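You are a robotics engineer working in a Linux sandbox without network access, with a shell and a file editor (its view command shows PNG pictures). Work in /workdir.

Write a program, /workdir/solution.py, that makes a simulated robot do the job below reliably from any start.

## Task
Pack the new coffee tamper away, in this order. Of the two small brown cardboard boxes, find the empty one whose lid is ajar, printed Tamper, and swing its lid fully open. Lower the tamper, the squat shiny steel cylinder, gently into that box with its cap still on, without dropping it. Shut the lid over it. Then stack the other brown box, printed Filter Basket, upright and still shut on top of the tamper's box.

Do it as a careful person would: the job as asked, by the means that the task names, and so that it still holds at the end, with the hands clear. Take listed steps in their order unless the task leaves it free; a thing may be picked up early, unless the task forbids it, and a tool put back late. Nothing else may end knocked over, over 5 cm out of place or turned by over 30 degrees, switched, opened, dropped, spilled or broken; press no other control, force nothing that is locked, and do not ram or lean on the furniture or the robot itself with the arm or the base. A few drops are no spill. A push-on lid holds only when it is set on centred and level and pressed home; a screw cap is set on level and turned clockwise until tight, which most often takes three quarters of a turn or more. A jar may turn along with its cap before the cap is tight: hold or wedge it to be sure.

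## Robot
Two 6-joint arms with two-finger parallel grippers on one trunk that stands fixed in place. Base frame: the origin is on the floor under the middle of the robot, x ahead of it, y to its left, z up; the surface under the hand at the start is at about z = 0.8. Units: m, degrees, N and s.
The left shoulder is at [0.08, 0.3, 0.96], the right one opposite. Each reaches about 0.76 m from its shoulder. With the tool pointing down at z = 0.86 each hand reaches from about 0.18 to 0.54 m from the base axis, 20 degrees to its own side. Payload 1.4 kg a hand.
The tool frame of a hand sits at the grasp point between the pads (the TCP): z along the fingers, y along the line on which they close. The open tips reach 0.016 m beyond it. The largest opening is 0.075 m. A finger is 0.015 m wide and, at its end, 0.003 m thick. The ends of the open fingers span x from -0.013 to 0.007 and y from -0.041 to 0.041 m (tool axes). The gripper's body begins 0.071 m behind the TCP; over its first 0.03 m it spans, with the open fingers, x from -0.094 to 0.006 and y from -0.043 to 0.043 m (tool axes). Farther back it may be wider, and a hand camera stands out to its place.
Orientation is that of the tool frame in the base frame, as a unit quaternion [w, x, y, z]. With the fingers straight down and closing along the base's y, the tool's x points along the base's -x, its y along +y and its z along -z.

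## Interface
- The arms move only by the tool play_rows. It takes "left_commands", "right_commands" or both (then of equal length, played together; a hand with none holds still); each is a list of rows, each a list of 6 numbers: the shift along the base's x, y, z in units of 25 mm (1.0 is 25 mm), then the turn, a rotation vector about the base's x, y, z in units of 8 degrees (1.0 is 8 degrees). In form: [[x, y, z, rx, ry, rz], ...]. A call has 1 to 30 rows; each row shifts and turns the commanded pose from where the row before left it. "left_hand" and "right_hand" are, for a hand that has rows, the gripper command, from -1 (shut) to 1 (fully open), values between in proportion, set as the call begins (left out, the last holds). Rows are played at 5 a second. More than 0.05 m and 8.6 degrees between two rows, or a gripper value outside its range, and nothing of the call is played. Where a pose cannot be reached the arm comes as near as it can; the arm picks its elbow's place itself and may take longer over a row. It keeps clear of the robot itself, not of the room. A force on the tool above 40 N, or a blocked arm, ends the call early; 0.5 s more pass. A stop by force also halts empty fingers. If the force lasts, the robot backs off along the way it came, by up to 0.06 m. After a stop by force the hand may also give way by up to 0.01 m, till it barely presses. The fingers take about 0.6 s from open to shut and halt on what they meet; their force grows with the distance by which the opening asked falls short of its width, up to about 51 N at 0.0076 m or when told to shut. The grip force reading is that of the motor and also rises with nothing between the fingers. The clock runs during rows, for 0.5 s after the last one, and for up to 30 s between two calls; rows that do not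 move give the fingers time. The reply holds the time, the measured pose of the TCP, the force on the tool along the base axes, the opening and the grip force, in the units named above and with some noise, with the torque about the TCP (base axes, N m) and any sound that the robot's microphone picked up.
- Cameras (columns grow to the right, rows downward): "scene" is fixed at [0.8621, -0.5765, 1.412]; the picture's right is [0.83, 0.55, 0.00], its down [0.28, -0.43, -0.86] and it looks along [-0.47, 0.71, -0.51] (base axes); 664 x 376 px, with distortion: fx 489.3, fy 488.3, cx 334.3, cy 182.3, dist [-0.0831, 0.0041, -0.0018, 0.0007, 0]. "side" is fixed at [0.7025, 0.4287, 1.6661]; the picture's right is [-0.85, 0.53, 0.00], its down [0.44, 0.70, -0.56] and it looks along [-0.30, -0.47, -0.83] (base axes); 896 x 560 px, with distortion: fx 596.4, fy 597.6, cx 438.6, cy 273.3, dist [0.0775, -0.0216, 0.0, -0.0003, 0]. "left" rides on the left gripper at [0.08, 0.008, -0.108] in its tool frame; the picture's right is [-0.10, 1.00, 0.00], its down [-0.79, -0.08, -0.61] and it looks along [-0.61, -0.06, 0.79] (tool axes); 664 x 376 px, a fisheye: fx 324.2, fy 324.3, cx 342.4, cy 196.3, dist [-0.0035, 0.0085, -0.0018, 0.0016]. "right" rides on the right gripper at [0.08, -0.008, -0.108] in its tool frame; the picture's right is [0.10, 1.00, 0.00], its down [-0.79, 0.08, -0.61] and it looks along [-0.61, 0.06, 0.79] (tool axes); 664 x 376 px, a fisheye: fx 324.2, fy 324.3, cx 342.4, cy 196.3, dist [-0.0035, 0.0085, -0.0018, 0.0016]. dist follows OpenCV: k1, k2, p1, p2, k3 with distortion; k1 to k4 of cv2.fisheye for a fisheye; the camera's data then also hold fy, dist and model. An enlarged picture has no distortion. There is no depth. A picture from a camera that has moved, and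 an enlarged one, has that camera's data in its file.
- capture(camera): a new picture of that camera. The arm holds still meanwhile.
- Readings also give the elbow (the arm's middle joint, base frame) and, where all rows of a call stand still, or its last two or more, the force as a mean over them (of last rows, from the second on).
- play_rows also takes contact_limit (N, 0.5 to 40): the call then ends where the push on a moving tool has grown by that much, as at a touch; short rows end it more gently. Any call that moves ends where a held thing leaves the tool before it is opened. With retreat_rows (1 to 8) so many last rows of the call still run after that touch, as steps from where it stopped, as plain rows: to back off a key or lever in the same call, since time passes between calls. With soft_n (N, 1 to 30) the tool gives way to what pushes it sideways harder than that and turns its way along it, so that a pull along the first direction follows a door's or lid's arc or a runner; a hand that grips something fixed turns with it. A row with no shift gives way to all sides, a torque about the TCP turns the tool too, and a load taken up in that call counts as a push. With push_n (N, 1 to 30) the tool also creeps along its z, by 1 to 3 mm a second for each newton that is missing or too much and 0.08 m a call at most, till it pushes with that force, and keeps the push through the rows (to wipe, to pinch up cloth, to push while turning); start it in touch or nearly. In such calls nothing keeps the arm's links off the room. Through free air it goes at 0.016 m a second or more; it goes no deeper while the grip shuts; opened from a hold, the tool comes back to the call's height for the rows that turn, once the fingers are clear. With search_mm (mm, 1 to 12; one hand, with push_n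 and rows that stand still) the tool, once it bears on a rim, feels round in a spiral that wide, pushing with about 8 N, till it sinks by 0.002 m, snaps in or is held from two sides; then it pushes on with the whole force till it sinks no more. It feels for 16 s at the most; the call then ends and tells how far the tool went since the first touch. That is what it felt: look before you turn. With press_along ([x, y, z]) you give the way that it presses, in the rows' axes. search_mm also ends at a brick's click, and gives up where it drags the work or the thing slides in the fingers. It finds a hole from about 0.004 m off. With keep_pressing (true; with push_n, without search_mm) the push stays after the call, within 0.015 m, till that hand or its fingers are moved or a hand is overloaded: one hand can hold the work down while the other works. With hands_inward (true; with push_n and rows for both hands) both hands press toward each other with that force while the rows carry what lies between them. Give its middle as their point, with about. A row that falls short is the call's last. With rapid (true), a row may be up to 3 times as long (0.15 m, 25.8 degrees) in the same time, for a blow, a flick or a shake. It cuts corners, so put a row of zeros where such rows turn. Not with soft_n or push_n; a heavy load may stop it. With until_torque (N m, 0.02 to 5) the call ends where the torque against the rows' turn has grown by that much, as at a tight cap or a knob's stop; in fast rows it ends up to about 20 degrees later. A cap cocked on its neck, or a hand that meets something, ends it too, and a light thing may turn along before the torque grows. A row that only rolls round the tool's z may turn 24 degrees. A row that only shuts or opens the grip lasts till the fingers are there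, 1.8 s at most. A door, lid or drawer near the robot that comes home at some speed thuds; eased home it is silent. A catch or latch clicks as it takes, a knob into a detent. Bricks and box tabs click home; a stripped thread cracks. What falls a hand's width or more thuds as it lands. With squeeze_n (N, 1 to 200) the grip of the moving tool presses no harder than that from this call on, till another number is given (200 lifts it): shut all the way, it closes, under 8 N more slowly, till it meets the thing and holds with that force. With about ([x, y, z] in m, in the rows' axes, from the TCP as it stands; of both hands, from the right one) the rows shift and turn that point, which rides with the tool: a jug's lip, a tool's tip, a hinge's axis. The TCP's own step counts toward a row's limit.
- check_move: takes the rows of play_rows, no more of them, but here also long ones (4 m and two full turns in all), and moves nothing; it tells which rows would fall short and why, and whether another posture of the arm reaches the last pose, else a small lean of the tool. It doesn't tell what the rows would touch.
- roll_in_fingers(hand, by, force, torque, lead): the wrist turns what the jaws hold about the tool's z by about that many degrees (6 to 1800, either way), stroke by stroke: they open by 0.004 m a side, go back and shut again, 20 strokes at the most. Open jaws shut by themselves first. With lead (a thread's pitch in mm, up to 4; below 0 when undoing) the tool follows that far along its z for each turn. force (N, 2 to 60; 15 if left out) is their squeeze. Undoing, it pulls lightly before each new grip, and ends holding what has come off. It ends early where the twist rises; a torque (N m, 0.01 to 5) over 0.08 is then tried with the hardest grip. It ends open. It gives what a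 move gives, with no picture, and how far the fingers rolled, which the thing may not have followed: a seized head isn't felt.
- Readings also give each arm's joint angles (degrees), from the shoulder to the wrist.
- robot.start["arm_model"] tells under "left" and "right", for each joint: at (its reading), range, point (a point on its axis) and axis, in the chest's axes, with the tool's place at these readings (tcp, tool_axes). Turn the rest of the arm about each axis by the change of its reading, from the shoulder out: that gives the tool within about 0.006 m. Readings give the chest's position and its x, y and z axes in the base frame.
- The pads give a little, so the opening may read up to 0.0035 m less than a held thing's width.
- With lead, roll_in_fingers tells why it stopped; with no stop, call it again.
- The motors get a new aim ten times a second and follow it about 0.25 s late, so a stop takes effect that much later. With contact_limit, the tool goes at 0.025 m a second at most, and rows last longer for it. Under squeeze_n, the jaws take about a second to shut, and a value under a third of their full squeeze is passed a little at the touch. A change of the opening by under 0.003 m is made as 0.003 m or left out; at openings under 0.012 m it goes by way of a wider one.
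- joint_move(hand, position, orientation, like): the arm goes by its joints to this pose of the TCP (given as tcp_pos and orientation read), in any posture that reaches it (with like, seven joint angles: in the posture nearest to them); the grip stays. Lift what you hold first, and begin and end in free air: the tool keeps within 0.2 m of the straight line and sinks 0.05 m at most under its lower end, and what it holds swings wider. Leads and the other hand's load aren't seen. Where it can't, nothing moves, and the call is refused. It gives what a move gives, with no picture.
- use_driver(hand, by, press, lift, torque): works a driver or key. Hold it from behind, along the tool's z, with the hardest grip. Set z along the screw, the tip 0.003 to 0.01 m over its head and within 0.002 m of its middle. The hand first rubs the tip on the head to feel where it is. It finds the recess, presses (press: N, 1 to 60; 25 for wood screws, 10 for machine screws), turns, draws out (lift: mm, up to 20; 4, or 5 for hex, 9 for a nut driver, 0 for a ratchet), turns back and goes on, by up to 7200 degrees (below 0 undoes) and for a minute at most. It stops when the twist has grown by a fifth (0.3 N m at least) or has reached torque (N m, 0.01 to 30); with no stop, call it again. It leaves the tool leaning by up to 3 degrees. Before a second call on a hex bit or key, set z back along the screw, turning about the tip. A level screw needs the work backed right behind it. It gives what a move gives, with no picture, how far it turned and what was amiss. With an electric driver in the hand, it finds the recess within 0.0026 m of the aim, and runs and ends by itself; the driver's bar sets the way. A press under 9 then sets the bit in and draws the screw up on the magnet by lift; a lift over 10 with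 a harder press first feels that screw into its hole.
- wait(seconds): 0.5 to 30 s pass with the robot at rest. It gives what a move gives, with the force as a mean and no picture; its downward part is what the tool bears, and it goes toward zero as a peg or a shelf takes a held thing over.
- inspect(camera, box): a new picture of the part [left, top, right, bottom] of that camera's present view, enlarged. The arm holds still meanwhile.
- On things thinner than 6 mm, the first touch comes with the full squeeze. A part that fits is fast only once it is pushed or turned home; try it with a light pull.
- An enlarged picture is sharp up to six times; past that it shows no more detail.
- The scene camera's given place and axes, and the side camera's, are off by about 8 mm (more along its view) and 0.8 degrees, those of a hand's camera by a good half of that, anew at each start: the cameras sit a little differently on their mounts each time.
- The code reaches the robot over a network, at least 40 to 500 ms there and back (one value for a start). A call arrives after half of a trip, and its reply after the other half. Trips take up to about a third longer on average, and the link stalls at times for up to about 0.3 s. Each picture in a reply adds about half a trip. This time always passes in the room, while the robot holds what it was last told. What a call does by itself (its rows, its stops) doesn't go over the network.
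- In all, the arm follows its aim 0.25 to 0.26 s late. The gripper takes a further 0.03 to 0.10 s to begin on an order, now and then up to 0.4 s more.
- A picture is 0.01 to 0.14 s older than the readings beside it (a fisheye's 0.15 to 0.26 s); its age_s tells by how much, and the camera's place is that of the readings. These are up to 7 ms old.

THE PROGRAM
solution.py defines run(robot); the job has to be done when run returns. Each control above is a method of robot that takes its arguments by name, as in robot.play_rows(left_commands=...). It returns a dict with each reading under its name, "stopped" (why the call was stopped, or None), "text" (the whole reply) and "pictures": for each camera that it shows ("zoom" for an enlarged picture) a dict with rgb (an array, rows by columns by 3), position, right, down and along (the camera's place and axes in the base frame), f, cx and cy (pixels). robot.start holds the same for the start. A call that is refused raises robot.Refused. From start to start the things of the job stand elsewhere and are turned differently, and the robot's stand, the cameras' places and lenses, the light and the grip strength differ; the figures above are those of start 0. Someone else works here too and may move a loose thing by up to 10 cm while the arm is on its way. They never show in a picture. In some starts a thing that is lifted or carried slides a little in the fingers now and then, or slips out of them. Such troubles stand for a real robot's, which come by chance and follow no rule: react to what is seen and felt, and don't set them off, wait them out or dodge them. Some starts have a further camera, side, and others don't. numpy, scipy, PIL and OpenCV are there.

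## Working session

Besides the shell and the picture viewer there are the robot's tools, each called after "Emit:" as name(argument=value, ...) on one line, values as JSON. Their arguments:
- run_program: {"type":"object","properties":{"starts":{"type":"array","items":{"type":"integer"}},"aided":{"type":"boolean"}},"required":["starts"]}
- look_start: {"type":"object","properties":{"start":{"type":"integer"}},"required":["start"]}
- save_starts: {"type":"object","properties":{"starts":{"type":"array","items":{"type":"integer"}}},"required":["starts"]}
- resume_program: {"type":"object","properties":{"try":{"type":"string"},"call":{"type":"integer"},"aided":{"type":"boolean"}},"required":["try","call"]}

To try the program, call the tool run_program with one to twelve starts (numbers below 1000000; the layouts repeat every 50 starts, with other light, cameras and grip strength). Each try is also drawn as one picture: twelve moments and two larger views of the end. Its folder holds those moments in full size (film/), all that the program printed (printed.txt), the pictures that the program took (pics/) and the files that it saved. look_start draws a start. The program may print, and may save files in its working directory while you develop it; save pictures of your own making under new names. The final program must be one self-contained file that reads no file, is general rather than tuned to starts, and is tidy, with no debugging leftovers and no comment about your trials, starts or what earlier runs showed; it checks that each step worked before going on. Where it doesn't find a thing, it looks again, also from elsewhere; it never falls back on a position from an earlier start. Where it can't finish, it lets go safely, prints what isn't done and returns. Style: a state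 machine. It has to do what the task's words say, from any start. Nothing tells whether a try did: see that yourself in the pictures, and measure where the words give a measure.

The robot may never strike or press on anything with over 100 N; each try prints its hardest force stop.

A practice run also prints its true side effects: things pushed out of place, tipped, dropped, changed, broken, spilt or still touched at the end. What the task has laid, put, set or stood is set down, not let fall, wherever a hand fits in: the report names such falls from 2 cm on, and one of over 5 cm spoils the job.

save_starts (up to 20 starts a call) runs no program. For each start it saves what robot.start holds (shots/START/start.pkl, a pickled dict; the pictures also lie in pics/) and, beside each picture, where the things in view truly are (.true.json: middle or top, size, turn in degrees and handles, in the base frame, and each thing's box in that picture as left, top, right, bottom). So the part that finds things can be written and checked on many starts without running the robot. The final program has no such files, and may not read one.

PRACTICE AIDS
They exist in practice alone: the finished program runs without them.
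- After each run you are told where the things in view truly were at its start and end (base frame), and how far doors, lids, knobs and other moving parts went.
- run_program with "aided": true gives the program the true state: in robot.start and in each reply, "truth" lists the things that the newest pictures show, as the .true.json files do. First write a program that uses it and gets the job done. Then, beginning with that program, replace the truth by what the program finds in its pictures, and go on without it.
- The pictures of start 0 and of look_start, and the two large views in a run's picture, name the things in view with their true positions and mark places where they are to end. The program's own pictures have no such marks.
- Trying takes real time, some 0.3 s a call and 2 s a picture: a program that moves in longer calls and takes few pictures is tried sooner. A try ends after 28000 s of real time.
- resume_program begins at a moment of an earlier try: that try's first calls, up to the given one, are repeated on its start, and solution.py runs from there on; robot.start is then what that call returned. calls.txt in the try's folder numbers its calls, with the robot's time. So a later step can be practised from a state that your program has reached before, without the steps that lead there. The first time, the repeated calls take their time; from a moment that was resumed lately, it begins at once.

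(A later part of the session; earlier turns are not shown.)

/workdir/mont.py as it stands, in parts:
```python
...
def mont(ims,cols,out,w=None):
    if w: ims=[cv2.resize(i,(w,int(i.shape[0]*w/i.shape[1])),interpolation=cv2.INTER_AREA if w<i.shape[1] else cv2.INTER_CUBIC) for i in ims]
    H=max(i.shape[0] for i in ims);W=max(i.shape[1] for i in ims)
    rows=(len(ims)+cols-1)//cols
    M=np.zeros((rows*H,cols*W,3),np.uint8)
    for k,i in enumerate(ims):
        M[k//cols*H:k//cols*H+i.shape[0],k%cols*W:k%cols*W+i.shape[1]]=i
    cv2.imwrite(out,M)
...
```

```bash
cd /workdir; cat src/vision.py
```

```text
# ---------------------------------------------------------------- pictures

BINS = 12
STEP, DARKER, RIDGE = range(3)      # kinds of edge: any step, one to darker along the normal, a light line
LID_FLUSH, LID_SHUT, LID_RAISED, LID_AJAR, LID_OPEN, LID_STOP = np.radians([3.5, 8, 28, 45, 144, 150])


class View:
    """A picture with its camera model and a mask of what the robot hides in it."""

    def __init__(self, pic, mount=None, hand=None):
        self.rgb, self.hand = pic["rgb"], hand
        self.h, self.w = self.rgb.shape[:2]
        self.R = Rot.from_matrix(np.array([pic["right"], pic["down"], pic["along"]]).T).as_matrix()
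        self.p = np.array(pic["position"], float)
        if mount is not None:
            self.p = self.p + self.R @ mount[:3]
            self.R = self.R @ rotvec(mount[3:])
        self.f = np.array([pic["f"], pic.get("fy", pic["f"])])
        self.c = np.array([pic["cx"], pic["cy"]])
        self.fisheye = pic.get("model") == "fisheye"
        self.k = np.r_[pic.get("dist", []), np.zeros(5)][:5]
        self.blocked = np.zeros((self.h, self.w), np.uint8)

    def pixels(self, P):
        C = (P - self.p) @ self.R
        k = self.k
        if self.fisheye:
            r = np.hypot(C[..., 0], C[..., 1]) + 1e-12
            t = np.arctan2(r, C[..., 2])
            t2 = t * t
            s = t * (1 + t2 * (k[0] + t2 * (k[1] + t2 * (k[2] + t2 * k[3])))) / r
            xy = C[..., :2] * s[..., None]
        else:
            z = np.maximum(C[..., 2], 1e-3)
            x, y = C[..., 0] / z, C[..., 1] / z
            r2 = np.minimum(x * x + y * y, 1.5)
            s = 1 + r2 * (k[0] + r2 * (k[1] + r2 * k[4]))
            xy = np.stack([x * s + 2 * k[2] * x * y + k[3] * (r2 + 2 * x * x),
                           y * s + k[2] * (r2 + 2 * y * y) + 2 * k[3] * x * y], -1)
        return xy * self.f + self.c

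    def scale(self, point):
        """Pixels per metre at this point."""
        d = point - self.p
        return self.f[0] / (np.linalg.norm(d) if self.fisheye else max(d @ self.R[:, 2], 0.02))

    def normals(self, P, T):
        uv = self.pixels(P)
        t = self.pixels(P + 1e-4 * T) - uv
        t /= np.linalg.norm(t, axis=-1, keepdims=True) + 1e-12
        return uv, np.stack([-t[..., 1], t[..., 0]], -1)

    def block(self, points, margin=3):
        """Marks the hull of these points as hidden."""
        if ((points - self.p) @ self.R[:, 2]).min() > 0.01:
            hull = cv2.convexHull(np.clip(self.pixels(points), -4000, 4000).round().astype(np.int32))
            cv2.fillConvexPoly(self.blocked, hull, 1)
            cv2.polylines(self.blocked, [hull], True, 1, 2 * margin + 1)

    def without(self, screens, margin=3):
        """A copy in which the hull of each set of points is hidden too."""
        view = copy.copy(self)
        view.blocked = self.blocked.copy()
        for points in screens:
            view.block(points, margin)
        return view

    def shows(self, uv):
        u, v = uv[..., 0], uv[..., 1]
        inside = (u > 3) & (u < self.w - 4) & (v > 3) & (v < self.h - 4)
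        free = self.blocked[np.clip(v, 0, self.h - 1).astype(int), np.clip(u, 0, self.w - 1).astype(int)] == 0
        return inside & free

    def sample(self, image, P):
        """The image's values at these points, and which of the points are in sight."""
        uv = self.pixels(P)
        u, v = (np.clip(uv[..., i], 0, size - 1).round().astype(int) for i, size in enumerate((self.w, self.h)))
        return image[v, u], self.shows(uv)

    @cached_property
    def features(self):
        return features(self.rgb, 0.9)

    @cached_property
    def hues(self):
        """Green and blue against red, measured from the table top's own hue."""
        im = cv2.GaussianBlur(self.rgb.astype(np.float32), (0, 0), 1.3) + 3
        hue = im[..., 1:] / im[..., :1]
        found, shown = self.sample(hue, GRID[WORK_AREA])
        found = found[shown] if shown.sum() > 50 else hue.reshape(-1, 2)
        wood = np.median(found[found[:, 0] <= np.median(found[:, 0])], 0)
        return ((hue / wood - 1) * (0.5, 0.22)).transpose(2, 0, 1)

    @cached_property
    def bare(self):
        green, blue = self.hues
        return (abs(green - 0.43 * blue) < 0.05) & (blue < 0.19)

    @cached_property
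    def cardboard(self):
        green, blue = self.hues
        return (green - 0.43 * blue > 0.045) & (green - 0.7 * blue > 0.03) & (blue < 0.38)


def features(rgb, blur):
    """Lightness and two hues, as logarithms so that shade hardly changes their steps."""
    im = cv2.GaussianBlur(rgb.astype(np.float32), (0, 0), blur)
    r, g, b = im[..., 0], im[..., 1], im[..., 2]
    return np.dstack([np.log(0.4 * r + 0.5 * g + 0.1 * b + 14),
                      2.2 * np.log((g + 10) / (r + 18)),
                      0.8 * np.log((b + 25) / (g + 25))])


def lookup(image, uv):
    uv = uv.astype(np.float32)
    flat = uv.reshape(-1, uv.shape[-2], 2)
    out = cv2.remap(image, flat[..., 0], flat[..., 1], cv2.INTER_LINEAR, borderMode=cv2.BORDER_REPLICATE)
    return out.reshape(uv.shape[:-1] + image.shape[2:])


def find_edges(feat, uv, n, reach, kind):
    """Offset along each normal to the likeliest edge of its kind, and that edge's strength."""
    s = np.arange(-reach - 2.5, reach + 2.51, 0.5)
    t = np.stack([-n[:, 1], n[:, 0]], 1)
    line = uv[:, None] + s[None, :, None] * n[:, None]
    profile = sum(lookup(feat, line + k * t[:, None]) for k in (-3, -1.5, 0, 1.5, 3)) / 5
    step = (profile[:, 6:-2] - profile[:, 2:-6]) / 2
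    light = profile[..., 0]
    ridge = np.maximum(light[:, 4:-4] - (light[:, :-8] + light[:, 8:]) / 2, 0) * 0.7
    g = np.linalg.norm(step, axis=2)
    g = np.where((kind == RIDGE)[:, None], ridge, g)
    g = np.where((kind == DARKER)[:, None] & (step[..., 0] > 0), 0, g)
    s = s[5:-5]
    a, b, c = g[:, :-2], g[:, 1:-1], g[:, 2:]
    merit = np.where((b >= a) & (b > c), np.sqrt(b) * np.exp(-0.7 * (s / reach) ** 2), 0)
    i, j = np.arange(len(uv)), merit.argmax(1)
    a, b, c, found = a[i, j], b[i, j], c[i, j], merit[i, j] > 0
    offset = s[j] + 0.25 * (a - c) / np.minimum(a - 2 * b + c, -1e-9)
    return np.where(found, offset, 0), np.where(found, b, 0)


class EdgeMaps:
    """How near an edge of each direction is, around a point of a view and at several widths."""

    def __init__(self, view, point, radius, pixel=0.001):
        scale = view.scale(point)
        self.zoom = min(1.0, 1 / (pixel * scale))
        self.per_metre = scale * self.zoom
        centre = view.pixels(point)
        size = np.array([view.w, view.h])
        self.corner = np.clip(centre - radius * scale, 0, size - 16).astype(int)
        end = np.clip(centre + radius * scale, self.corner + 16, size).astype(int)
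        crop = np.s_[self.corner[1]:end[1], self.corner[0]:end[0]]
        rgb = cv2.resize(view.rgb[crop], None, fx=self.zoom, fy=self.zoom, interpolation=cv2.INTER_AREA)
        free = cv2.resize(1 - view.blocked[crop], rgb.shape[1::-1], interpolation=cv2.INTER_NEAREST)
        feat = features(rgb, 0.7)
        gx, gy = cv2.Sobel(feat, -1, 1, 0) / 8, cv2.Sobel(feat, -1, 0, 1) / 8
        x, y = np.meshgrid(np.arange(-5, 6), np.arange(-5, 6))
        self.sharp = []
        for angle in np.arange(BINS) * np.pi / BINS:
            c, s = np.cos(angle), np.sin(angle)
            along = np.exp(-(x * c + y * s) ** 2 / 0.7 - (y * c - x * s) ** 2 / 14).astype(np.float32)
            slope = cv2.filter2D(gx * np.float32(c) + gy * np.float32(s), -1, along / along.sum())
            across = np.linalg.norm(slope, axis=2)
            other = np.linalg.norm(gy * np.float32(c) - gx * np.float32(s), axis=2)
            e = np.maximum(across - 0.6 * cv2.GaussianBlur(other, (0, 0), 1.5) - 0.004, 0)
            self.sharp.append(e / (e + 0.03) * free)
        self.free, self.levels = free, {}

    def level(self, width):
        if width not in self.levels:
            maps = [cv2.GaussianBlur(cv2.dilate(m, disc(width)), (0, 0), 0.5 + 0.6 * width) for m in self.sharp]
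            maps = [m - 0.6 * cv2.blur(m, (8 * width + 13,) * 2) for m in maps]
            neutral = 0.12
            self.levels[width] = np.pad(np.where(self.free > 0, maps, neutral), ((0, 0), (1, 1), (1, 1)),
                                        constant_values=neutral).astype(np.float32)
        return self.levels[width]

    def score(self, uv, n, width):
        maps = self.level(width)
        bins = np.round(np.arctan2(n[..., 1], n[..., 0]) / np.pi * BINS).astype(int) % BINS
        at = (uv - self.corner + 0.5) * self.zoom + 1
        u = np.clip(at[..., 0], 0, maps.shape[2] - 1).astype(int)
        v = np.clip(at[..., 1], 0, maps.shape[1] - 1).astype(int)
        return maps[bins, v, u].mean(-1)


# ---------------------------------------------------------------- models of the things

def segment(a, b, kind=STEP, trim=0.003, step=0.004):
    """Points along a straight edge, with their direction and kind."""
    length = np.linalg.norm(b - a)
    trim = min(trim, length / 4)
    s = np.linspace(trim, length - trim, max(2, round(length / step - 1e-6)))
    return a + s[:, None] * (b - a) / length, np.tile((b - a) / length, (len(s), 1)), np.full(len(s), kind)


def behind_panels(P, eye, panels):
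    """Which of the points a rectangle (corner, side, side) hides from the eye."""
    hidden = np.zeros(len(P), bool)
    ray = unit(eye - P)
    for o, u, v, n in panels:
        gap, slope = (o - P) @ n, ray @ n
        along = gap / np.where(abs(slope) < 1e-6, 1e-6, slope)
        Q = P + along[:, None] * ray - o
        a, b = Q @ u / (u @ u), Q @ v / (v @ v)
        hidden |= (along > 0) & (abs(gap) > 0.0016) & (abs(a - 0.5) < 0.51) & (abs(b - 0.5) < 0.51)
    return hidden


def from_block(*beyond):
    """Signed distance from a block, given how far the points lie beyond its faces along each axis."""
    beyond = np.array(beyond)
    return np.linalg.norm(np.maximum(beyond, 0), axis=0) + np.minimum(beyond.max(0), 0)


def peaks(score, least, count):
    """Places on the table where a score over GRID is highest, best first."""
    score = np.where(WORK_AREA, score, -1).astype(np.float32)
    top = (score >= cv2.dilate(score, disc(9))) & (score > least)
    places = []
    for place in GRID[top][np.argsort(-score[top])]:
        if all(np.linalg.norm(place - other) > 0.045 for other in places):
            places.append(place)
    return places[:count]


class Box:
    """A carton with a hinged lid. Origin under its middle; x away from the hinge, y along it."""

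    WALL, FLAP = 0.0015, 0.014
    trust = 0.55        # the least merit of a fit that is believed where the thing was expected

    def __init__(self, depth, width, height, shut=False):
        self.a, self.b, self.height, self.shut = depth / 2, width / 2, height, shut
        self.hinge = np.array([-self.a + 0.0005, 0, height + 0.001])
        self.lid_length = depth - 0.002
        self.yaws = np.radians(np.arange(0, 90 if shut else 360, 22.5))

    def seat(self, inside):
        """Where a thing stands in this box or on it."""
        return (0.002 if inside else self.height + 0.002) * UP

    def lid_edges(self, lid):
        """The middles of the lid's fold and of its flap's free edge."""
        fold = self.hinge + self.lid_length * np.array([np.cos(lid), 0, np.sin(lid)])
        return fold, fold + self.FLAP * np.array([np.sin(lid), 0, -np.cos(lid)])

    def panels(self, lid):
        """The four walls, the lid and its flap, each as corner, side, side and outward normal."""
        a, b = self.a, self.b
        foot = np.array([[a, -b, 0], [a, b, 0], [-a, b, 0], [-a, -b, 0]])
        normals = np.array([[1.0, 0, 0], [0, 1, 0], [-1, 0, 0], [0, -1, 0]])
        top = (self.height + self.WALL * self.shut) * UP
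        fold, edge = self.lid_edges(lid)
        side, slim = np.array([0, b, 0]), np.array([0, b - 0.002, 0])
        return [(foot[i], foot[(i + 1) % 4] - foot[i], top, normals[i]) for i in range(4)] + [
            (self.hinge - side, 2 * side, fold - self.hinge, unit(fold - edge)),
            (fold - slim, 2 * slim, edge - fold, unit(fold - self.hinge))]

    def outline(self, eye, lid):
        """Points on the edges, their directions and kinds, and which of them the eye sees.
        Under a wide open lid the rim is lit, and its inner edge is the plainest."""
        panels, lines, wide = self.panels(lid), [], lid > np.pi / 2
        facing = [unit(eye - corner) @ normal > 0.03 for corner, _, _, normal in panels[:4]]
        for i, (p, along, top, normal) in enumerate(panels[:4]):
            inner = wide or facing[i] and i != 2 and not self.shut
            rim = p + top + inner * (0.0005 * (i == 2) * (UP - normal) - self.WALL * normal)
            lines.append((rim + along, rim, DARKER if wide else STEP))
            if facing[i]:
                lines.append((p, p + along, STEP))
            if facing[i] or facing[i - 1]:
                lines.append((p, p + top, STEP))
        if not self.shut:
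            (p, across, out, normal), (q, slim, flap, _) = panels[4:]
            p, q = (p, q) + wide * 0.001 * (1.2 * normal - unit(out))
            lines += [(a, b, STEP) for a, b in (
                (p, p + out), (p + across, p + across + out), (p + out, p + across + out),
                (q + flap + 0.05 * slim, q + flap + 0.95 * slim),
                (q, q + 0.8 * flap), (q + slim, q + slim + 0.8 * flap))]
        P, T, kind = map(np.concatenate, zip(*itertools.starmap(segment, lines)))
        return P, T, kind, ~behind_panels(P, eye, panels[:4] if self.shut else panels)

    def likeness(self, view, pose):
        """The share of its outside that has the colour of cardboard, less that of its surroundings."""
        eye, panels = pose.local(view.p), self.panels(pose.lid)
        steps = block_points([0.1, 0.1, 0], [0.9, 0.9, 0], 5)[::5]
        P = np.vstack([corner + steps @ np.array([u, v, normal]) for corner, u, v, normal in panels[:5]])
        *walls, lid = (unit(eye - corner) @ normal for corner, _, _, normal in panels[:5])
        P = P[np.repeat(np.r_[walls, abs(lid)] > 0.1, len(steps))]
        inside, shown = view.sample(view.cardboard, pose.at(P[~behind_panels(P, eye, panels)]))
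        angles = np.linspace(0, 2 * np.pi, 32, endpoint=False)
        ring = np.stack([np.cos(angles), np.sin(angles), 0 * angles], 1) * 0.06 + 0.035 * UP
        around, free = view.sample(view.cardboard, pose.at(ring[~behind_panels(ring, eye, panels)]))
        return inside[shown].sum() / max(shown.sum(), 8) - 0.3 * around[free].sum() / max(free.sum(), 4)

    def distance(self, P, lid):
        x, y, z = P.T
        body = from_block(abs(x) - self.a, abs(y) - self.b, z - self.height - self.WALL)
        if self.shut:
            return body
        walls = np.maximum(body, -from_block(abs(x) - self.a + self.WALL, abs(y) - self.b + self.WALL, self.WALL - z))
        out = (P - self.hinge) @ [np.cos(lid), 0, np.sin(lid)]
        under = (P - self.hinge) @ [np.sin(lid), 0, -np.cos(lid)]
        return np.minimum.reduce([
            walls, from_block(abs(out - self.lid_length / 2) - self.lid_length / 2, abs(y) - self.b, abs(under)),
            from_block(abs(out - self.lid_length), abs(y) - self.b, abs(under - self.FLAP / 2) - self.FLAP / 2)])

    def hull(self, lid=0.0):
        edges = [edge + [0, y, 0] for edge in self.lid_edges(lid) for y in (-self.b, self.b)]
        return np.vstack([block_points([-self.a, -self.b, 0], [self.a, self.b, self.height])] + edges)

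    def screens(self, lid):
        """Convex parts that hide what lies behind them."""
        if self.shut:
            return [self.hull()]
        return [np.array([corner, corner + u, corner + u + v, corner + v]) for corner, u, v, _ in self.panels(lid)]

    @staticmethod
    def candidates(view):
        """Places where a box-sized patch of cardboard shows."""
        card, shown = (m.astype(np.float32) for m in view.sample(view.cardboard, GRID + 0.05 * UP))
        inner = disc(6).astype(np.float32)
        ring = (disc(17) - np.pad(disc(13), 4)).astype(np.float32)
        share = [cv2.filter2D(card * shown, -1, k) / np.maximum(cv2.filter2D(shown, -1, k), 0.6 * k.sum())
                 for k in (inner, ring)]
        return peaks(cv2.GaussianBlur(share[0] - share[1], (0, 0), 2), 0.3, 5)


class Tamper:
    """The tamper standing on its cap, narrow end up. Origin under its middle; its methods match those of Box."""

    height, radius, neck, shoulder = 0.065, 0.029, 0.0245, 0.050
    yaws = [0.0]
    trust = 0.48
    RINGS = ((0.0245, 0.065, STEP), (0.0248, 0.051, DARKER), (0.0288, 0.024, RIDGE), (0.0283, 0.0005, STEP))

    def outline(self, eye, lid):
        heading, distance = np.arctan2(eye[1], eye[0]), max(np.hypot(eye[0], eye[1]), 0.03)
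        parts = []
        for radius, z, kind in self.RINGS:
            whole = z == self.height and eye[2] > z + 0.01
            span = np.pi * 47 / 48 if whole else 0.92 * np.arccos(radius / distance)
            t = heading + np.linspace(-span, span, 48 if whole else 20)
            P = np.stack([radius * np.cos(t), radius * np.sin(t), np.full(len(t), z)], 1)
            kind = STEP if kind == DARKER and eye[2] < z + 0.25 * distance else kind
            parts.append((P, np.stack([np.sin(t), -np.cos(t), 0 * t], 1), np.full(len(t), kind)))
        for radius, low, high in ((self.radius, 0.002, 0.045), (self.neck, 0.054, self.height)):
            for side in (-1, 1):
                t = heading + side * np.arccos(radius / distance)
                at = radius * np.array([np.cos(t), np.sin(t), 0])
                parts.append(segment(at + low * UP, at + high * UP, STEP, 0.001))
        P, T, kind = (np.concatenate(x) for x in zip(*parts))
        return P, T, kind, np.ones(len(P), bool)

    def likeness(self, view, pose):
        """Its sides mirror the table; its top and shoulder do not."""
        eye = pose.local(view.p)
        t = np.arctan2(eye[1], eye[0]) + np.linspace(-0.9, 0.9, 25)
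        P = np.stack([0.0268 * np.cos(t), 0.0268 * np.sin(t), np.full(len(t), 0.0485)], 1)
        if unit(eye - self.height * UP)[2] > 0.25:
            P = np.vstack([P, block_points([-0.014, -0.014, self.height], [0.014, 0.014, self.height], 5)[::5]])
        bare, shown = view.sample(view.bare, pose.at(P))
        return (shown & ~bare).sum() / max(shown.sum(), 8)

    def distance(self, P, lid):
        r, z = np.hypot(P[:, 0], P[:, 1]), P[:, 2]
        return np.minimum(from_block(r - self.radius, z - self.shoulder), from_block(r - self.neck, z - self.height))

    def hull(self, lid=0.0):
        t = np.linspace(0, 2 * np.pi, 16, endpoint=False)
        rings = ((self.radius, 0), (self.radius, self.shoulder), (self.neck, self.height))
        return np.vstack([np.stack([r * np.cos(t), r * np.sin(t), np.full(16, z)], 1) for r, z in rings])

    def screens(self, lid):
        return [self.hull()]

    def candidates(self, view):
        """Places where its outline lies on edges and its top differs from the table."""
        maps = EdgeMaps(view, GRID[80, 120], 2.0, 0.0015)
        bare, shown = view.sample(view.bare, GRID + self.height * UP)
        top = cv2.filter2D((shown & ~bare).astype(np.float32), -1, disc(4) / disc(4).sum())
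        likely, score = (top > 0.6) & WORK_AREA, np.zeros(top.shape)
        for i in range(0, len(GRID), 10):
            for j in range(0, GRID.shape[1], 10):
                tile = np.s_[i:i + 10, j:j + 10]
                if likely[tile].any():
                    places = GRID[tile][likely[tile]]
                    uv, n, _, J = linearise(view, self, Pose(places.mean(0)))
                    moved = uv + np.tensordot(places - places.mean(0), J[:3], 1)
                    score[tile][likely[tile]] = maps.score(moved, n, 1)
        return peaks(score, 0.1, 6)


# ---------------------------------------------------------------- fitting models to pictures

class Pose:
    """Where a thing stands, how far its lid is open, and how well a picture bears that out."""

    def __init__(self, p, R=np.eye(3), lid=0.0):
        self.p, self.R, self.lid = np.array(p, float), R, lid
        self.support = self.lid_support = self.seen = self.merit = 0.0
        self.hand = None        # where the tool was, if a hand's camera saw it
        self.change = None      # how it was moved from the pose that it stems from

    @property
    def yaw(self):
        return np.arctan2(self.R[1, 0], self.R[0, 0])

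    @property
    def rank(self):
        """An open box has all the edges of a shut one and more, so a raised lid counts by how well it shows."""
        return self.merit + 0.5 * (self.lid_support - 0.5) * (self.lid > LID_RAISED)

    def at(self, local):
        return self.p + np.asarray(local) @ self.R.T

    def local(self, point):
        return (point - self.p) @ self.R

    def tool(self, local):
        """A tool pose given in this thing's frame, in the base frame.
        A lean that stems from the hand's being askew turns the tool, but not its way there."""
        return (self if self.hand is None else self.upright()).at(local[0]), self.R @ local[1]

    def upright(self):
        """Without the lean that an error in the camera's direction lends it."""
        turn = rotvec(np.cross(self.R[:, 2], UP) / np.sinc(math.acos(min(self.R[2, 2], 1.0)) / np.pi))
        pivot = self.at([0, 0, 0.06]) if self.hand is None else self.hand
        return Pose(pivot + turn @ (self.p - pivot), turn @ self.R, self.lid)

    def standing(self):
        """Upright and at the table's height, however high the camera has placed it."""
        pose = self.upright()
        pose.p[2] = np.clip(pose.p[2], TABLE_Z, TABLE_Z + 0.004)
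        return pose

    def moved(self, x):
        """Shifted by x[:3], turned about its top by x[3:6], the lid by x[6]."""
        pivot, turn = self.at([0, 0, 0.06]), rotvec(x[3:6])
        pose = Pose(pivot + turn @ (self.p - pivot) + x[:3], turn @ self.R, self.lid + x[6])
        pose.change = x
        return pose


def linearise(view, model, pose):
    """The model's visible edge points in the picture, and how they move with the pose."""
    eye = pose.local(view.p)
    P, T, kind, visible = model.outline(eye, pose.lid)
    swung = model.outline(eye, pose.lid + 1e-4)[0]
    P, T, kind, swung = P[visible], T[visible], kind[visible], swung[visible]
    world = pose.at(P)
    uv, n = view.normals(world, T @ pose.R.T)
    arm = world - pose.at([0, 0, 0.06])
    shifted = [world + 1e-4 * e for e in np.eye(3)] + [world + 1e-4 * np.cross(e, arm) for e in np.eye(3)]
    J = (view.pixels(np.array(shifted + [pose.at(swung)])) - uv) / 1e-4
    return uv, n, kind, J


def search(view, model, prior, sigma, maps):
    """The pose near the prior whose outline lies best on the picture's edges, by narrowing samples."""
    rng = np.random.default_rng(0)
    mean, cov = np.zeros(7), np.diag(sigma ** 2)
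    first = int(np.clip(0.35 * sigma[:3].max() * maps.per_metre, 1, 5))
    for width in np.linspace(first, 0.6, 8).round().astype(int):
        uv, n, _, J = linearise(view, model, prior.moved(mean))
        x = rng.multivariate_normal(mean, cov, 2500 if width == first else 900)
        moved = uv + ((x - mean) @ J.reshape(7, -1)).reshape(len(x), -1, 2)
        merit = maps.score(moved, n, width) - 0.003 * ((x / sigma) ** 2).sum(1)
        best = x[np.argsort(-merit)[:25]]
        mean = best[:8].mean(0)
        cov = 0.7 * (best - mean).T @ (best - mean) / len(best) + 0.15 * cov + np.diag((0.03 * sigma) ** 2)
    return mean


def refine(view, model, prior, sigma, x):
    """Least squares on the nearest edges, beginning at the prior moved by x."""
    per_mm = view.scale(prior.at([0, 0, 0.05])) / 1000
    for reach_mm in (2.5, 1.8, 1.2, 1.2):
        reach = max(reach_mm * per_mm, 1.0 + reach_mm / 2)
        uv, n, kind, J = linearise(view, model, prior.moved(x))
        shown = view.shows(uv)
        if shown.sum() < 12:
            return prior.moved(x)
        offset, strength = find_edges(view.features, uv[shown], n[shown], reach, kind[shown])
        A = (J[:, shown] * n[shown]).sum(2).T
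        noise = max(0.5 * per_mm, 0.8)
        trust = strength ** 2 / (strength ** 2 + 0.03 ** 2) / noise ** 2
        dx = np.zeros(7)
        for _ in range(5):
            w = trust / (1 + ((offset - A @ dx) / (0.35 * reach)) ** 2)
            H = A.T @ (w[:, None] * A) + np.diag(sigma ** -2.0)
            dx = np.linalg.solve(H, A.T @ (w * offset) - x / sigma ** 2)
        x = x + dx
    pose = prior.moved(x)
    match = np.exp(-0.5 * ((offset - A @ dx) / (1.1 * noise)) ** 2) * trust * noise ** 2
    on_lid = abs(J[6, shown]).sum(1) > 0.01
    pose.support = float(match.mean())
    pose.lid_support = float((match[on_lid].sum() + 2) / (on_lid.sum() + 4))
    pose.seen = float(shown.mean())
    pose.merit = pose.support * min(1.0, pose.seen / 0.3) * min(1.0, pose.lid_support / 0.42)
    pose.hand = view.hand
    return pose


def fit(view, model, prior, sigma, maps=None, tries=12, ring=0):
    """The best fit near the prior. While that is doubtful, narrower searches begin at poses round it and on a ring
    farther out. Last come poses nearer to the camera and farther, as a thin wall's two edges look alike."""
    def worth(pose):
        return pose.merit + 0.5 * pose.lid_support - 0.007 * ((pose.change / sigma) ** 2).sum()

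    maps = maps or EdgeMaps(view, prior.at([0, 0, 0.05]), 0.1 + 3 * sigma[:3].max())
    fits = [refine(view, model, prior, sigma, x) for x in (search(view, model, prior, sigma, maps), np.zeros(7))]
    starts = 0.8 * np.random.default_rng(0).normal(size=(tries + ring, 7))
    for count, x in enumerate(starts[tries:]):
        x[:] = np.r_[2.1 * about_z(2.4 * count)[:2, 0], 0.6 * x[2:]]
    for x in starts * sigma:
        if max(pose.support for pose in fits) > model.trust + 0.14:
            break
        fits.append(refine(view, model, prior, sigma, x + search(view, model, prior.moved(x), sigma / 2, maps)))
    x, ray = max(fits, key=worth).change, np.r_[unit(prior.at([0, 0, 0.06]) - view.p), np.zeros(4)]
    fits += [refine(view, model, prior, sigma, x + by * sigma[2] * ray) for by in (-0.65, 0.65, -1.3, 1.3)[:tries]]
    return max(fits, key=worth)


def recognise(view, model, place, yaws, lids):
    """The best fit near a place, at any of the yaws. Further lids are tried only while it is doubtful and,
    unless the yaw is known, only if something like the thing shows there."""
    sigma = slack(0.012, 0.008, 3 if view.fisheye else 1, 8, 6)
    maps, fits = EdgeMaps(view, place + 0.05 * UP, 0.14), []
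    for lid in lids:
        for yaw in yaws:
            fits.append(fit(view, model, Pose(place, about_z(yaw), lid), sigma, maps, 3 // len(yaws)))
            fits[-1].merit *= model.likeness(view, fits[-1]) * min(fits[-1].seen / 0.6, 1)
        best = max(fits, key=lambda pose: pose.rank)
        if best.rank > 0.72 or len(yaws) > 1 and max(pose.support for pose in fits) < 0.45:
            break
    return best


def fit_lid(view, model, pose):
    """The best fit of a box that should be shut, with its lid free and its hinge on any side."""
    model, maps = Box(2 * model.a, 2 * model.b, model.height), EdgeMaps(view, pose.at(0.05 * UP), 0.12)
    priors = [Pose(pose.p, pose.R @ about_z(turn), lid)
              for turn in np.radians([0, 90, 180, 270]) for lid in (0, 0.2, 0.45)]
    fits = [fit(view, model, prior, slack(0.004, 0.004, 2, 2, 6), maps, 0) for prior in priors]
    return max(fits, key=lambda seen: seen.support + 0.5 * seen.lid_support)


def slack(shift, height, tilt, yaw, lid):
    """How far a pose may be off: metres, metres, degrees, degrees, degrees."""
    return np.r_[shift, shift, height, np.radians([tilt, tilt, yaw, lid])] + 1e-5
```

```bash
cd /workdir; ls runs/046_start730/pics | tail -12; ls runs/046_start733/pics | tail -8; ls runs/046_start749/pics | tail -8; cat mont.py; cat t_inbox.py
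```

```text
175_left.json
175_left.png
179_left.json
179_left.png
181_left.json
181_left.png
192_left.json
192_left.png
194_side.json
194_side.png
195_zoom.json
195_zoom.png
184_left.json
184_left.png
199_left.json
199_left.png
201_side.json
201_side.png
202_zoom.json
202_zoom.png
187_left.json
187_left.png
199_left.json
199_left.png
202_side.json
202_side.png
203_zoom.json
203_zoom.png
import sys,cv2,numpy as np
def mont(ims,cols,out,w=None):
    if w: ims=[cv2.resize(i,(w,int(i.shape[0]*w/i.shape[1])),interpolation=cv2.INTER_AREA if w<i.shape[1] else cv2.INTER_CUBIC) for i in ims]
    H=max(i.shape[0] for i in ims);W=max(i.shape[1] for i in ims)
    rows=(len(ims)+cols-1)//cols
    M=np.zeros((rows*H,cols*W,3),np.uint8)
    for k,i in enumerate(ims):
        M[k//cols*H:k//cols*H+i.shape[0],k%cols*W:k%cols*W+i.shape[1]]=i
    cv2.imwrite(out,M)
if __name__=='__main__':
    out=sys.argv[1];cols=int(sys.argv[2]);w=int(sys.argv[3])
    ims=[]
    for f in sys.argv[4:]:
        i=cv2.imread(f); cv2.putText(i,f.split("/")[-1],(5,i.shape[0]-6),0,0.45,(0,255,0),1); ims.append(i)
    mont(ims,cols,out,w or None)
import sys,glob,os,cv2
from mont import mont
run=sys.argv[1]; ims=[]
for d in sorted(glob.glob(f'runs/{run}_start*')):
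    calls=[l.split()[3] for l in open(d+'/calls.txt') if len(l.split())>3]
    pics=[p for p in sorted(glob.glob(d+'/pics/*.png')) if not os.path.basename(p).startswith('000')]
    gaps=[];n=0
    for c in calls:
        if c in('capture','inspect'): gaps.append(n); n=0
        else: n+=1
    assert len(gaps)==len(pics),(d,len(gaps),len(pics))
    k=max(range(len(gaps)),key=lambda i:gaps[i]+i*1e-3 if i<len(gaps)-6 else 0)
    im=cv2.imread(pics[k]); cv2.putText(im,d[-3:]+' '+os.path.basename(pics[k]),(5,22),0,0.7,(0,255,0),2); ims.append(im)
mont(ims,int(sys.argv[2]),f'v/inbox_{run}.png',int(sys.argv[3]))
```

```bash
cd /workdir; cat src/plan.py
```

```text
# ---------------------------------------------------------------- what stands on the table

CRUISE = 0.125      # how high above the table a hand travels: clear also of what the cameras can't make out


class Thing:
    """A thing of the job: its model, how it is held and carried, and where it was last seen."""

    def __init__(self, name, model, width=0.0, force=0.0, weight=0.0, holds=(), leeway=0.004, cruise=CRUISE):
        self.name, self.model, self.leeway, self.cruise, self.pose = name, model, leeway, cruise, None
        self.width, self.force, self.weight, self.holds = width, force, weight, holds


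class Table:
    """The things of the job, and how high everything else on the table may be."""

    SPACE = GRID + np.arange(0, 0.111, 0.01)[:, None, None, None] * UP

    def __init__(self, things):
        self.things = things
        self.blind_spots = []       # tool poses from which a hand's camera didn't find what it looked for
        self.forget()

    def forget(self):
        self.empty, self.taken = np.zeros((2,) + self.SPACE.shape[:3], bool)
        self.clutter = np.zeros(GRID.shape[:2])

    def carve(self, view, within=2.0):
        """Space is empty where a camera sees bare table through it; what stays taken may be filled."""
        bare = cv2.morphologyEx(view.bare.astype(np.uint8), cv2.MORPH_CLOSE, disc(1))
        bare, shown = view.sample(cv2.erode(bare, disc(2)) > 0, self.SPACE)
        shown &= np.linalg.norm(GRID - view.p, axis=-1) < within
        self.empty |= shown & bare
        known = [thing for thing in self.things if thing.pose]
        for thing in known:
            hull = thing.pose.at(thing.model.hull(thing.pose.lid))
            view = view.without([hull], round(0.02 * view.scale(thing.pose.p)))
        self.taken |= shown & ~bare & view.sample(view.bare, self.SPACE)[1]
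        self.clutter = 0.01 * np.cumprod(self.taken & ~self.empty, 0).sum(0)
        for thing in known:
            self.clutter[np.linalg.norm((GRID - thing.pose.p)[..., :2], axis=-1) < 0.055] = 0
        front_edge = np.argmax(self.empty[0].sum(1) > 2 * (self.clutter > 0).sum(1) + 10)
        self.clutter[:front_edge + 4] = 0

    def sight(self, view, thing, prior, sigma, doubtful=False):
        """Fits a thing in a view, leaving out what other things hide of it.
        With a doubtful prior the search goes farther, and the thing's colour has to bear out what it finds."""
        def depth(points):
            return np.linalg.norm(points.mean(0) - view.p)
        screens = [other.pose.at(points) for other in self.things if other.pose and other is not thing
                   for points in other.model.screens(other.pose.lid)]
        middle = prior.at([[0, 0, thing.model.height / 2]])
        view = view.without([points for points in screens if depth(points) < depth(middle) - 0.005])
        pose = fit(view, thing.model, prior, sigma, ring=12 * doubtful)
        if doubtful:
            pose.merit *= min(0.4 + 0.75 * thing.model.likeness(view, pose), 1)
        return pose

    def gaps(self, points, room, skip=()):
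        """The least spare room of the points (..., n, 3) to the table top and the things on it."""
        flat = points.reshape(-1, 3)
        distances = [thing.model.distance(thing.pose.local(flat), thing.pose.lid) for thing in self.things
                     if thing.pose and thing not in skip]
        return (np.min(distances + [flat[:, 2] - TABLE_Z], 0).reshape(points.shape[:-1]) - room).min(-1)

    @staticmethod
    def crowding(heights, points, room):
        """How deep the points (..., n, 3) reach under these heights over GRID."""
        cell = ((points - GRID[0, 0])[..., :2] / CELL).round().astype(int)
        i, j = (np.clip(cell[..., k], 0, heights.shape[k] - 1) for k in (0, 1))
        return np.maximum(heights[i, j] - (points[..., 2] - room - TABLE_Z), 0).max(-1)

    def free_places(self):
        """Places of bare table with room around them, and the radius of that room."""
        free = self.empty[0].astype(np.uint8)
        for thing in self.things:
            if thing.pose:
                cells = (thing.pose.at(thing.model.hull(thing.pose.lid)) - GRID[0, 0])[:, [1, 0]] / CELL
                cv2.fillConvexPoly(free, cv2.convexHull(cells.round().astype(np.int32)), 0)
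        room = cv2.distanceTransform(np.pad(free, 1), cv2.DIST_L2, 5)[1:-1, 1:-1] * CELL
        coarse = np.s_[::8, ::8]
        wanted = (room[coarse] > 0.055) & WORK_AREA[coarse]
        return GRID[coarse][wanted], room[coarse][wanted]

    def cost(self, arm, poses, opening, near):
        """How awkward these tool poses are; infinite if one is out of reach or collides.
        near pairs the things that the hand may come close to with their poses, or with None if it may touch them."""
        solved = [arm.kin.inverse(*pose) for pose in poses]
        reach = min(room for _, room in solved)
        if reach < 0.02:
            return np.inf
        shapes = [arm.shape(pose, opening) for pose in poses]
        points, room = np.array([points for points, _ in shapes]), shapes[0][1]
        flat, flat_room = points.reshape(-1, 3), np.tile(room, len(poses))
        for thing, pose in near:
            if pose and (thing.model.distance(pose.local(flat), pose.lid) < flat_room).any():
                return np.inf
        gap = self.gaps(points, room, [thing for thing, _ in near]).min()
        if gap < 0 or np.linalg.norm(points - arm.neighbour, axis=-1).min() < 0.14:
            return np.inf
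        swing, roll = abs(solved[0][0] - arm.kin.rest)[4:]
        return ((0.1 / reach) ** 2 + (max(0.025 - gap, 0) / 0.012) ** 2 + 0.3 * swing ** 2 + 0.1 * roll ** 2
                + self.crowding(self.clutter, points, room).max() / 0.02 + 1.5 * self.blindness(poses))

    def blindness(self, poses):
        """How many looks from about these tool poses have been in vain, so that the next is taken from elsewhere."""
        return sum(max(math.exp(-np.sum((p - q) ** 2) / 0.04 ** 2 - np.sum((R - S) ** 2) / 0.4 ** 2) for p, R in poses)
                   for q, S in self.blind_spots)

    def route(self, arm, goal, load=None):
        """Poses to the goal that pass over what stands between; load is (thing, points in the tool's frame)."""
        speed = 0.1 if load else 0.15
        path = arm.swing(goal, speed)
        lifts, needed = np.arange(0, 0.2, 0.01), []
        widened = cv2.dilate(self.clutter, disc(7))
        cruise = load[0].cruise if load else CRUISE
        for p, R in path:
            away = min(np.linalg.norm((p - end[0])[:2]) for end in (path[0], goal))
            heights = (widened if away > 0.04 else self.clutter) + 0.025
            points, room = arm.shape((p, R), MAX_OPENING)
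            if load:
                points, room = np.vstack([points, p + load[1] @ R.T]), np.r_[room, np.zeros(len(load[1]))]
            points = points + lifts[:, None, None] * UP
            clear = self.gaps(points, room, load[:1] if load else ()) > 0.026
            clear &= self.crowding(heights, points, room) == 0
            clear &= points[..., 2].min(-1) > TABLE_Z + min(cruise, 2.5 * (away - 0.02))
            needed.append(lifts[np.argmax(clear) if clear[-1] else -1])
        along = np.arange(len(path)) * 0.2 * speed
        lifts = (np.array(needed) - 0.7 * np.maximum(abs(along - along[:, None]) - 0.03, 0)).max(1)
        path = [raised(pose, lift) for pose, lift in zip(path, lifts)]
        return straight(arm.pose, path[0], 0.6 * speed) + path[1:] + straight(path[-1], goal, 0.6 * speed)


# ---------------------------------------------------------------- planning a move of a thing

FAR, NEAR = 0.088, 0.035       # how far the hand stands back for its first and its second look
RELEASE = 0.0025               # how far the fingers open inside the box
TILTS = np.radians(np.r_[-18:40:6, 40:62:3, 63:73:2])


def grasp(heading, tilt, hold):
    """The tool's pose in a thing's frame; hold is the fingertips' (height, shift along the heading)."""
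    R = pointing(heading, tilt)
    ahead = hold[1] + 0.009 * math.sin(tilt)
    tip = np.array([ahead * math.cos(heading), ahead * math.sin(heading), hold[0] + 0.0066 * abs(math.sin(tilt))])
    return tip - R @ TIP, R


class Move:
    """A way to hold a thing (arm, tilt, hold) and the heading of the grasp; then how far the thing is to be turned
    against its seat, which is a free place on the table, or None for the tamper's box."""

    def __init__(self, cost, way, heading, turn, place):
        self.cost, self.way, self.heading, self.turn, self.place = cost, way, heading, turn, place
        self.arm, self.opening = way[0], MAX_OPENING

    def entry(self, lid):
        return grasp(self.heading, *self.way[1:])

    def hover(self, model, lid):
        """Just above the thing: from here a finger that misses lands on its top and doesn't push it away."""
        return raised(self.entry(lid), model.height + 0.007 - self.way[2][0])


class MovePlanner:
    """Finds how to bring a thing into or onto the box, if need be by way of a free place nearer by."""

    def __init__(self, table, arms, thing, box):
        self.table, self.arms, self.thing, self.box = table, arms, thing, box
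        self.into = isinstance(thing.model, Tamper)
        self.ways = [(arm, tilt, hold) for arm in arms for tilt in TILTS for hold in thing.holds]

    def best_heading(self, way, pose, headings, lift, opening, near=()):
        """The least cost and its heading; headings maps each to a cost of its own."""
        arm, tilt, hold = way
        results = []
        for heading, extra in headings.items():
            tool = pose.tool(grasp(heading, tilt, hold))
            poses = [tool, raised(tool, lift), drawn_back(tool, FAR)]
            results.append((extra + self.table.cost(arm, poses, opening, [(self.thing, pose), *near]), heading))
        return min(results, default=(np.inf, 0.0))

    def on_table(self, way, pose):
        if self.into:
            headings = way[0].heading_to(pose.p) - pose.yaw + np.radians([0, -12, 12, -24, 24])
        else:
            headings = np.radians([0, 90, 180, 270])
        return self.best_heading(way, pose, dict.fromkeys(headings, way[2][2]), 0.035, MAX_OPENING)

    def at_box(self, way):
        _, tilt, hold = way
        box, model = self.box.pose.standing(), self.box.model
        pose = Pose(box.at(model.seat(self.into)), box.R)
        if not self.into:
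            headings = dict.fromkeys(np.radians([0, 90, 180, 270]), 0.0)
            return self.best_heading(way, pose, headings, 0.03, MAX_OPENING, [(self.box, box)])
        if hold[0] < Tamper.shoulder or tilt > np.radians(50):
            return np.inf, 0.0
        room = {heading: self.finger_room(grasp(heading, tilt, hold)) for heading in np.radians(range(0, 360, 45))}
        headings = {heading: (max(0.0015 - spare, 0) / 0.0012) ** 2 + ((tilt - 0.25) / 0.35) ** 2
                    for heading, spare in room.items() if spare > -0.0005}
        return self.best_heading(way, pose, headings, 0.08, self.thing.width, [(self.box, box)])

    def finger_room(self, tool):
        """The room between the box's walls and the fingers as they let go of the tamper in it."""
        model, heights = self.box.model, np.arange(0.016, -0.012, -0.001)
        fingers = np.vstack([finger_points(self.thing.width + RELEASE, side, heights) for side in (1, -1)])
        x, y, z = (model.seat(True) + tool[0] + fingers @ tool[1].T).T
        return np.minimum(model.a - abs(x), model.b - abs(y))[z < model.height].min() - model.WALL

    def plan(self, begun=None, direct=True):
        """The best move, or None; begun is a move whose grasp is already made."""
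        start = self.thing.pose.standing()
        picks = {begun.way: (0.0, begun.heading)} if begun else {way: self.on_table(way, start) for way in self.ways}
        ends = {way: self.at_box(way) for way in self.ways}
        moves = [self.move(way, picks[way], ends[way], None) for way in picks if direct]
        first = sorted(picks, key=lambda way: picks[way][0])[:4]
        second = sorted(ends, key=lambda way: ends[way][0] + way[2][2])[:4]
        if np.isfinite(picks[first[0]][0] + ends[second[0]][0]):
            moves += self.by_way_of_table(first, second, picks, ends)
        return min((move for move in moves if move), key=lambda move: move.cost, default=None)

    @staticmethod
    def move(way, pick, end, place, extra=0.0):
        cost = pick[0] + end[0] + extra + 0.3 * way[0].resting
        if np.isfinite(cost):
            return Move(cost, way, pick[1], end[1] - pick[1], place)

    def by_way_of_table(self, first, second, picks, ends):
        """Moves to a free place from which the thing can be taken anew and brought to the box."""
        spots, rooms = self.table.free_places()
        detour = np.linalg.norm(spots - self.thing.pose.p, axis=1) + np.linalg.norm(spots - self.box.pose.p, axis=1)
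        extra = 1.0 + detour + np.maximum(0.1 - rooms, 0) / 0.04
        stretch = np.maximum(first[0][0].distance_to(spots), second[0][0].distance_to(spots))
        for i in np.argsort(extra + 20 * np.maximum(stretch - 0.48, 0))[:8]:
            for yaw in np.radians([0] if self.into else [0, 30, 60]):
                place = Pose(spots[i], about_z(yaw))
                onward = min(self.on_table(way, place)[0] + ends[way][0] for way in second)
                for way in first:
                    sag = 40 * max(way[0].distance_to(place.p) - 0.55, 0)
                    cost = extra[i] + sag + onward - way[2][2]
                    yield self.move(way, picks[way], self.on_table(way, place), place, cost)


# ---------------------------------------------------------------- planning a push that turns a far box

SKEW_LEFT = np.radians(14)      # turning a box further than this pushes it off more than it gains


def skew(arm, pose):
    """How far a box's nearest face is turned away from facing the arm."""
    return wrap(pose.yaw - arm.heading_to(pose.p), np.pi / 2)


class Nudge:
    """Tool poses, in a box's frame, of a push near its nearest corner that turns a face toward the arm."""

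    opening = 0.0

    def __init__(self, arm, thing, tilt):
        heading, off = arm.heading_to(thing.pose.p) - thing.pose.yaw, skew(arm, thing.pose)
        side = np.sign(off)
        self.arm, self.turn = arm, side * SKEW_LEFT - off
        touch = about_z(heading + off) @ [-thing.model.a - 0.004, side * (thing.model.b - 0.009), 0.026]
        way = about_z(heading + off + self.turn / 2 + 0.45 * side)[:, 0]
        R = pointing(heading, tilt)
        self.start, self.end = ((touch + by * way - R @ TIP, R) for by in (-0.008, 0.09 * abs(self.turn)))

    def entry(self, lid):
        return self.start

    def hover(self, model, lid):
        return drawn_back(self.start, NEAR)


def plan_nudge(table, arms, thing):
    """The easiest push for the nearer arm, or None."""
    arm, box = min(arms, key=lambda arm: arm.distance_to(thing.pose.p)), thing.pose.standing()

    def cost(nudge):
        poses = [drawn_back(nudge.start, FAR), nudge.start]
        return max(table.cost(arm, [box.tool(pose) for pose in poses], 0.0, [(thing, box)]),
                   table.cost(arm, [box.tool(nudge.end)], 0.0, [(thing, None)]))

    if abs(skew(arm, box)) < SKEW_LEFT + 0.1:
        return None
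    nudge = min((Nudge(arm, thing, tilt) for tilt in np.radians(range(44, 64, 2))), key=cost)
    return nudge if np.isfinite(cost(nudge)) else None


# ---------------------------------------------------------------- planning a stroke that swings the lid

class Stroke:
    """Tool poses, in the box's frame, at which a finger just touches the lid to open it or to shut it."""

    # The lid's angle (degrees) and how far below its edge the finger is (mm). Under a low lid the finger rises
    # faster than the edge, so that friction helps; later it keeps pace with it, so that the box stays down.
    OPENING = [38, 66, 90, 115, 156], [24, 14, 10, 9, 12]
    SHUTTING = [6, 40, 90, 150], [1, 8, 11, 19]

    def __init__(self, box, arm, R, opening, opens):
        self.box, self.arm, self.R, self.opening, self.opens = box, arm, R, opening, opens
        self.push = np.array([-1.0 if opens else 1.0, 0, 0])
        self.end = np.radians(156 if opens else 6)
        sides = [1, -1] if opening == 0 else [-np.sign(R[:, 1] @ self.push)]
        self.parts = [np.vstack([finger_part(opening, side, part) for side in sides]) @ R.T for part in (0, 1)]
        self.idle = np.vstack([finger_part(opening, -sides[0], part) for part in (0, 1)]) @ R.T
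        points = np.vstack(self.parts)
        self.heights = points[:, 2].min() + np.arange(0, 0.06, 0.0005)
        self.front = self.profile(self.parts)
        self.corner = self.heights[(self.front - 1.5 * self.heights).argmax()]
        fronts = np.interp(self.corner + np.array([0.002, 0.012, 0.022]), self.heights, self.front)
        self.overhang = math.atan2(np.diff(fronts).max(), 0.01)
        foremost = np.interp(points[:, 2], self.heights, self.front) - points @ self.push < 0.002
        touching = points[foremost & (points[:, 2] < self.corner + 0.012), 1]
        self.middle = (touching.min() + touching.max()) / 2

    def profile(self, parts):
        """How far these convex sets of points reach toward the lid at each of the heights."""
        fronts = [np.full(len(self.heights), -1.0)]
        for points in filter(len, parts):
            outline = cv2.convexHull(np.float32([points @ self.push, points[:, 2]]).T.copy())[:, 0]
            outline = np.roll(outline, -outline[:, 1].argmin(), 0)
            front, heights = outline[:outline[:, 1].argmax() + 1].T
            fronts.append(np.interp(self.heights + 1e-6, heights, front, left=-1.0, right=-1.0))
        return np.max(fronts, 0)

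    @cached_property
    def inner_front(self):
        """The front of only as much of the finger as is well within the lid's width."""
        return self.profile([part[abs(part[:, 1] - self.middle) < self.box.b - 0.008] for part in self.parts])

    def level(self, lid):
        fold, edge = self.box.lid_edges(lid)
        depth = np.interp(np.degrees(lid), *(self.OPENING if self.opens else self.SHUTTING)) / 1000
        if self.opens:
            return max(edge[2] - depth - self.corner, self.box.height + 0.006 - self.heights[0])
        return fold[2] - depth - np.interp(np.degrees(lid), [30, 80], [self.heights[0], self.corner])

    def advance(self, lid, front):
        """How far along the push the tool is where this front meets the lid."""
        fold, edge = self.box.lid_edges(lid)
        section = np.vstack([np.linspace(self.box.hinge, fold, 128), np.linspace(fold, edge, 20)])
        fronts = np.interp(section[:, 2] - self.level(lid), self.heights, front, left=-1.0)
        return min((section @ self.push - fronts).min(), 0.2)

    def at(self, lid, back=0.0):
        return self.push * (self.advance(lid, self.front) - back) + [0, -self.middle, self.level(lid)], self.R

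    def pushing(self, lid):
        """A finger that leans over a wide open lid can only drag it up, so it has to bear on its edge."""
        lead = np.interp(self.overhang, [0, 0.8], [0, 0.008]) * np.interp(np.degrees(lid), [80, 120], [0, 1])
        return self.at(lid, 0.0 if self.opens else -lead)

    def slant(self):
        """How unfit the finger's front is to push the lid: it may lean over it, or hang too low behind its corner."""
        return ((max(self.overhang + 0.17, 0) / (0.15 if self.opens else 0.3)) ** 2
                + (max(-0.4 - self.overhang, 0) / 0.25) ** 2
                + (max(self.corner - self.heights[0] - 0.005, 0) / (0.002 if self.opens else 0.008)) ** 2)

    def risk(self, lid, pose):
        """How likely the finger is to pass by the lid's side, or the other one to meet the box or what is in it."""
        slack = self.advance(lid, self.inner_front) - self.advance(lid, self.front)
        gap = min(self.box.distance(pose[0] + self.idle, angle).min() for angle in (lid, 0)) if self.opening else np.inf
        return (slack / 0.002) ** 2 + (max(0.011 - gap, 0) / 0.003) ** 2

    def angles(self, lid):
        begin = lid - 0.1 * self.opens
        return np.linspace(begin, self.end, 2 + int(abs(self.end - begin) / 0.06))

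    def entry(self, lid):
        pose = self.at(max(self.angles(lid)[0], 0.1), 0.006 * min(lid, 1.0))
        return pose if self.opens else raised(pose, 0.006 * max(math.cos(lid), 0))

    def exit(self):
        return self.at(self.end, 0.008) if self.opens else raised(self.at(self.end), 0.007)

    def hover(self, model, lid):
        return drawn_back(self.entry(lid), NEAR)


def plan_stroke(table, arms, thing, opens):
    """The stroke that pushes the lid most squarely and leaves the arm the most room."""
    box, options = thing.pose.standing(), []
    for arm in arms:
        for lean, tilt, cant, turn in itertools.product(np.radians([0, -20, 20, -35, 35, -50, 50, -65, 65]),
                                                        np.radians(range(-10, 79, 8)),
                                                        (0, 0.25, 0.5) if opens else (0, -0.25), (0, 1, 2, 3)):
            heading = arm.heading_to(box.p) - box.yaw + lean
            R = about_z(heading) @ rotvec([0, -tilt, 0]) @ about_z(turn * np.pi / 2 - heading) @ pointing(0, 0)
            R = rotvec([0, cant, 0]) @ R
            if arm.kin.inverse(box.at([0, 0, 0.1]), box.R @ R)[1] < -0.3:
                continue
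            for opening in (0.0, MAX_OPENING)[:1 + turn % 2]:
                stroke = Stroke(thing.model, arm, R, opening, opens)
                cost = (stroke.slant() + (tilt / 1.1) ** 2 + abs(cant)
                        + 0.3 * (abs(lean) + (turn % 2 == 0) + arm.resting))
                options.append((cost, len(options), stroke))
    best, least = None, np.inf
    for cost, _, stroke in sorted(options):
        if cost > least:
            break
        moments = [(lid, [stroke.at(lid)]) for lid in np.linspace(box.lid, stroke.end, 7)]
        moments += [(lid, [drawn_back(pose, by) for by in (0, 0.02, FAR)])
                    for lid, pose in ((box.lid, stroke.entry(box.lid)), (stroke.end, stroke.exit()))]
        worst = 0.0
        for lid, poses in moments:
            near = [(thing, Pose(box.p, box.R, lid))]
            awkward = table.cost(stroke.arm, [box.tool(pose) for pose in poses], stroke.opening, near)
            worst = max(worst, awkward + stroke.risk(lid, poses[0]))
            if cost + worst >= least:
                break
        else:
            best, least = stroke, cost + worst
    return best
```

```bash
cd /workdir; cat > t_stackpics.py <<'E'
import sys,glob,os,cv2
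from mont import mont
# the picture taken over the box just before the stacking, and the one after leaving it
ims=[]
for d in sys.argv[3:]:
    pics=[p for p in sorted(glob.glob(d+'/pics/*.png')) if os.path.basename(p)[4:8] in('left','righ')]
    for p in pics[-2:]:
        im=cv2.imread(p); cv2.putText(im,d[-3:]+' '+os.path.basename(p),(5,22),0,0.7,(0,255,0),2); ims.append(im)
mont(ims,int(sys.argv[1]),'v/m.png',int(sys.argv[2]))
E
python3 t_stackpics.py 4 480 runs/045_start*
```

```text
(no output)
```

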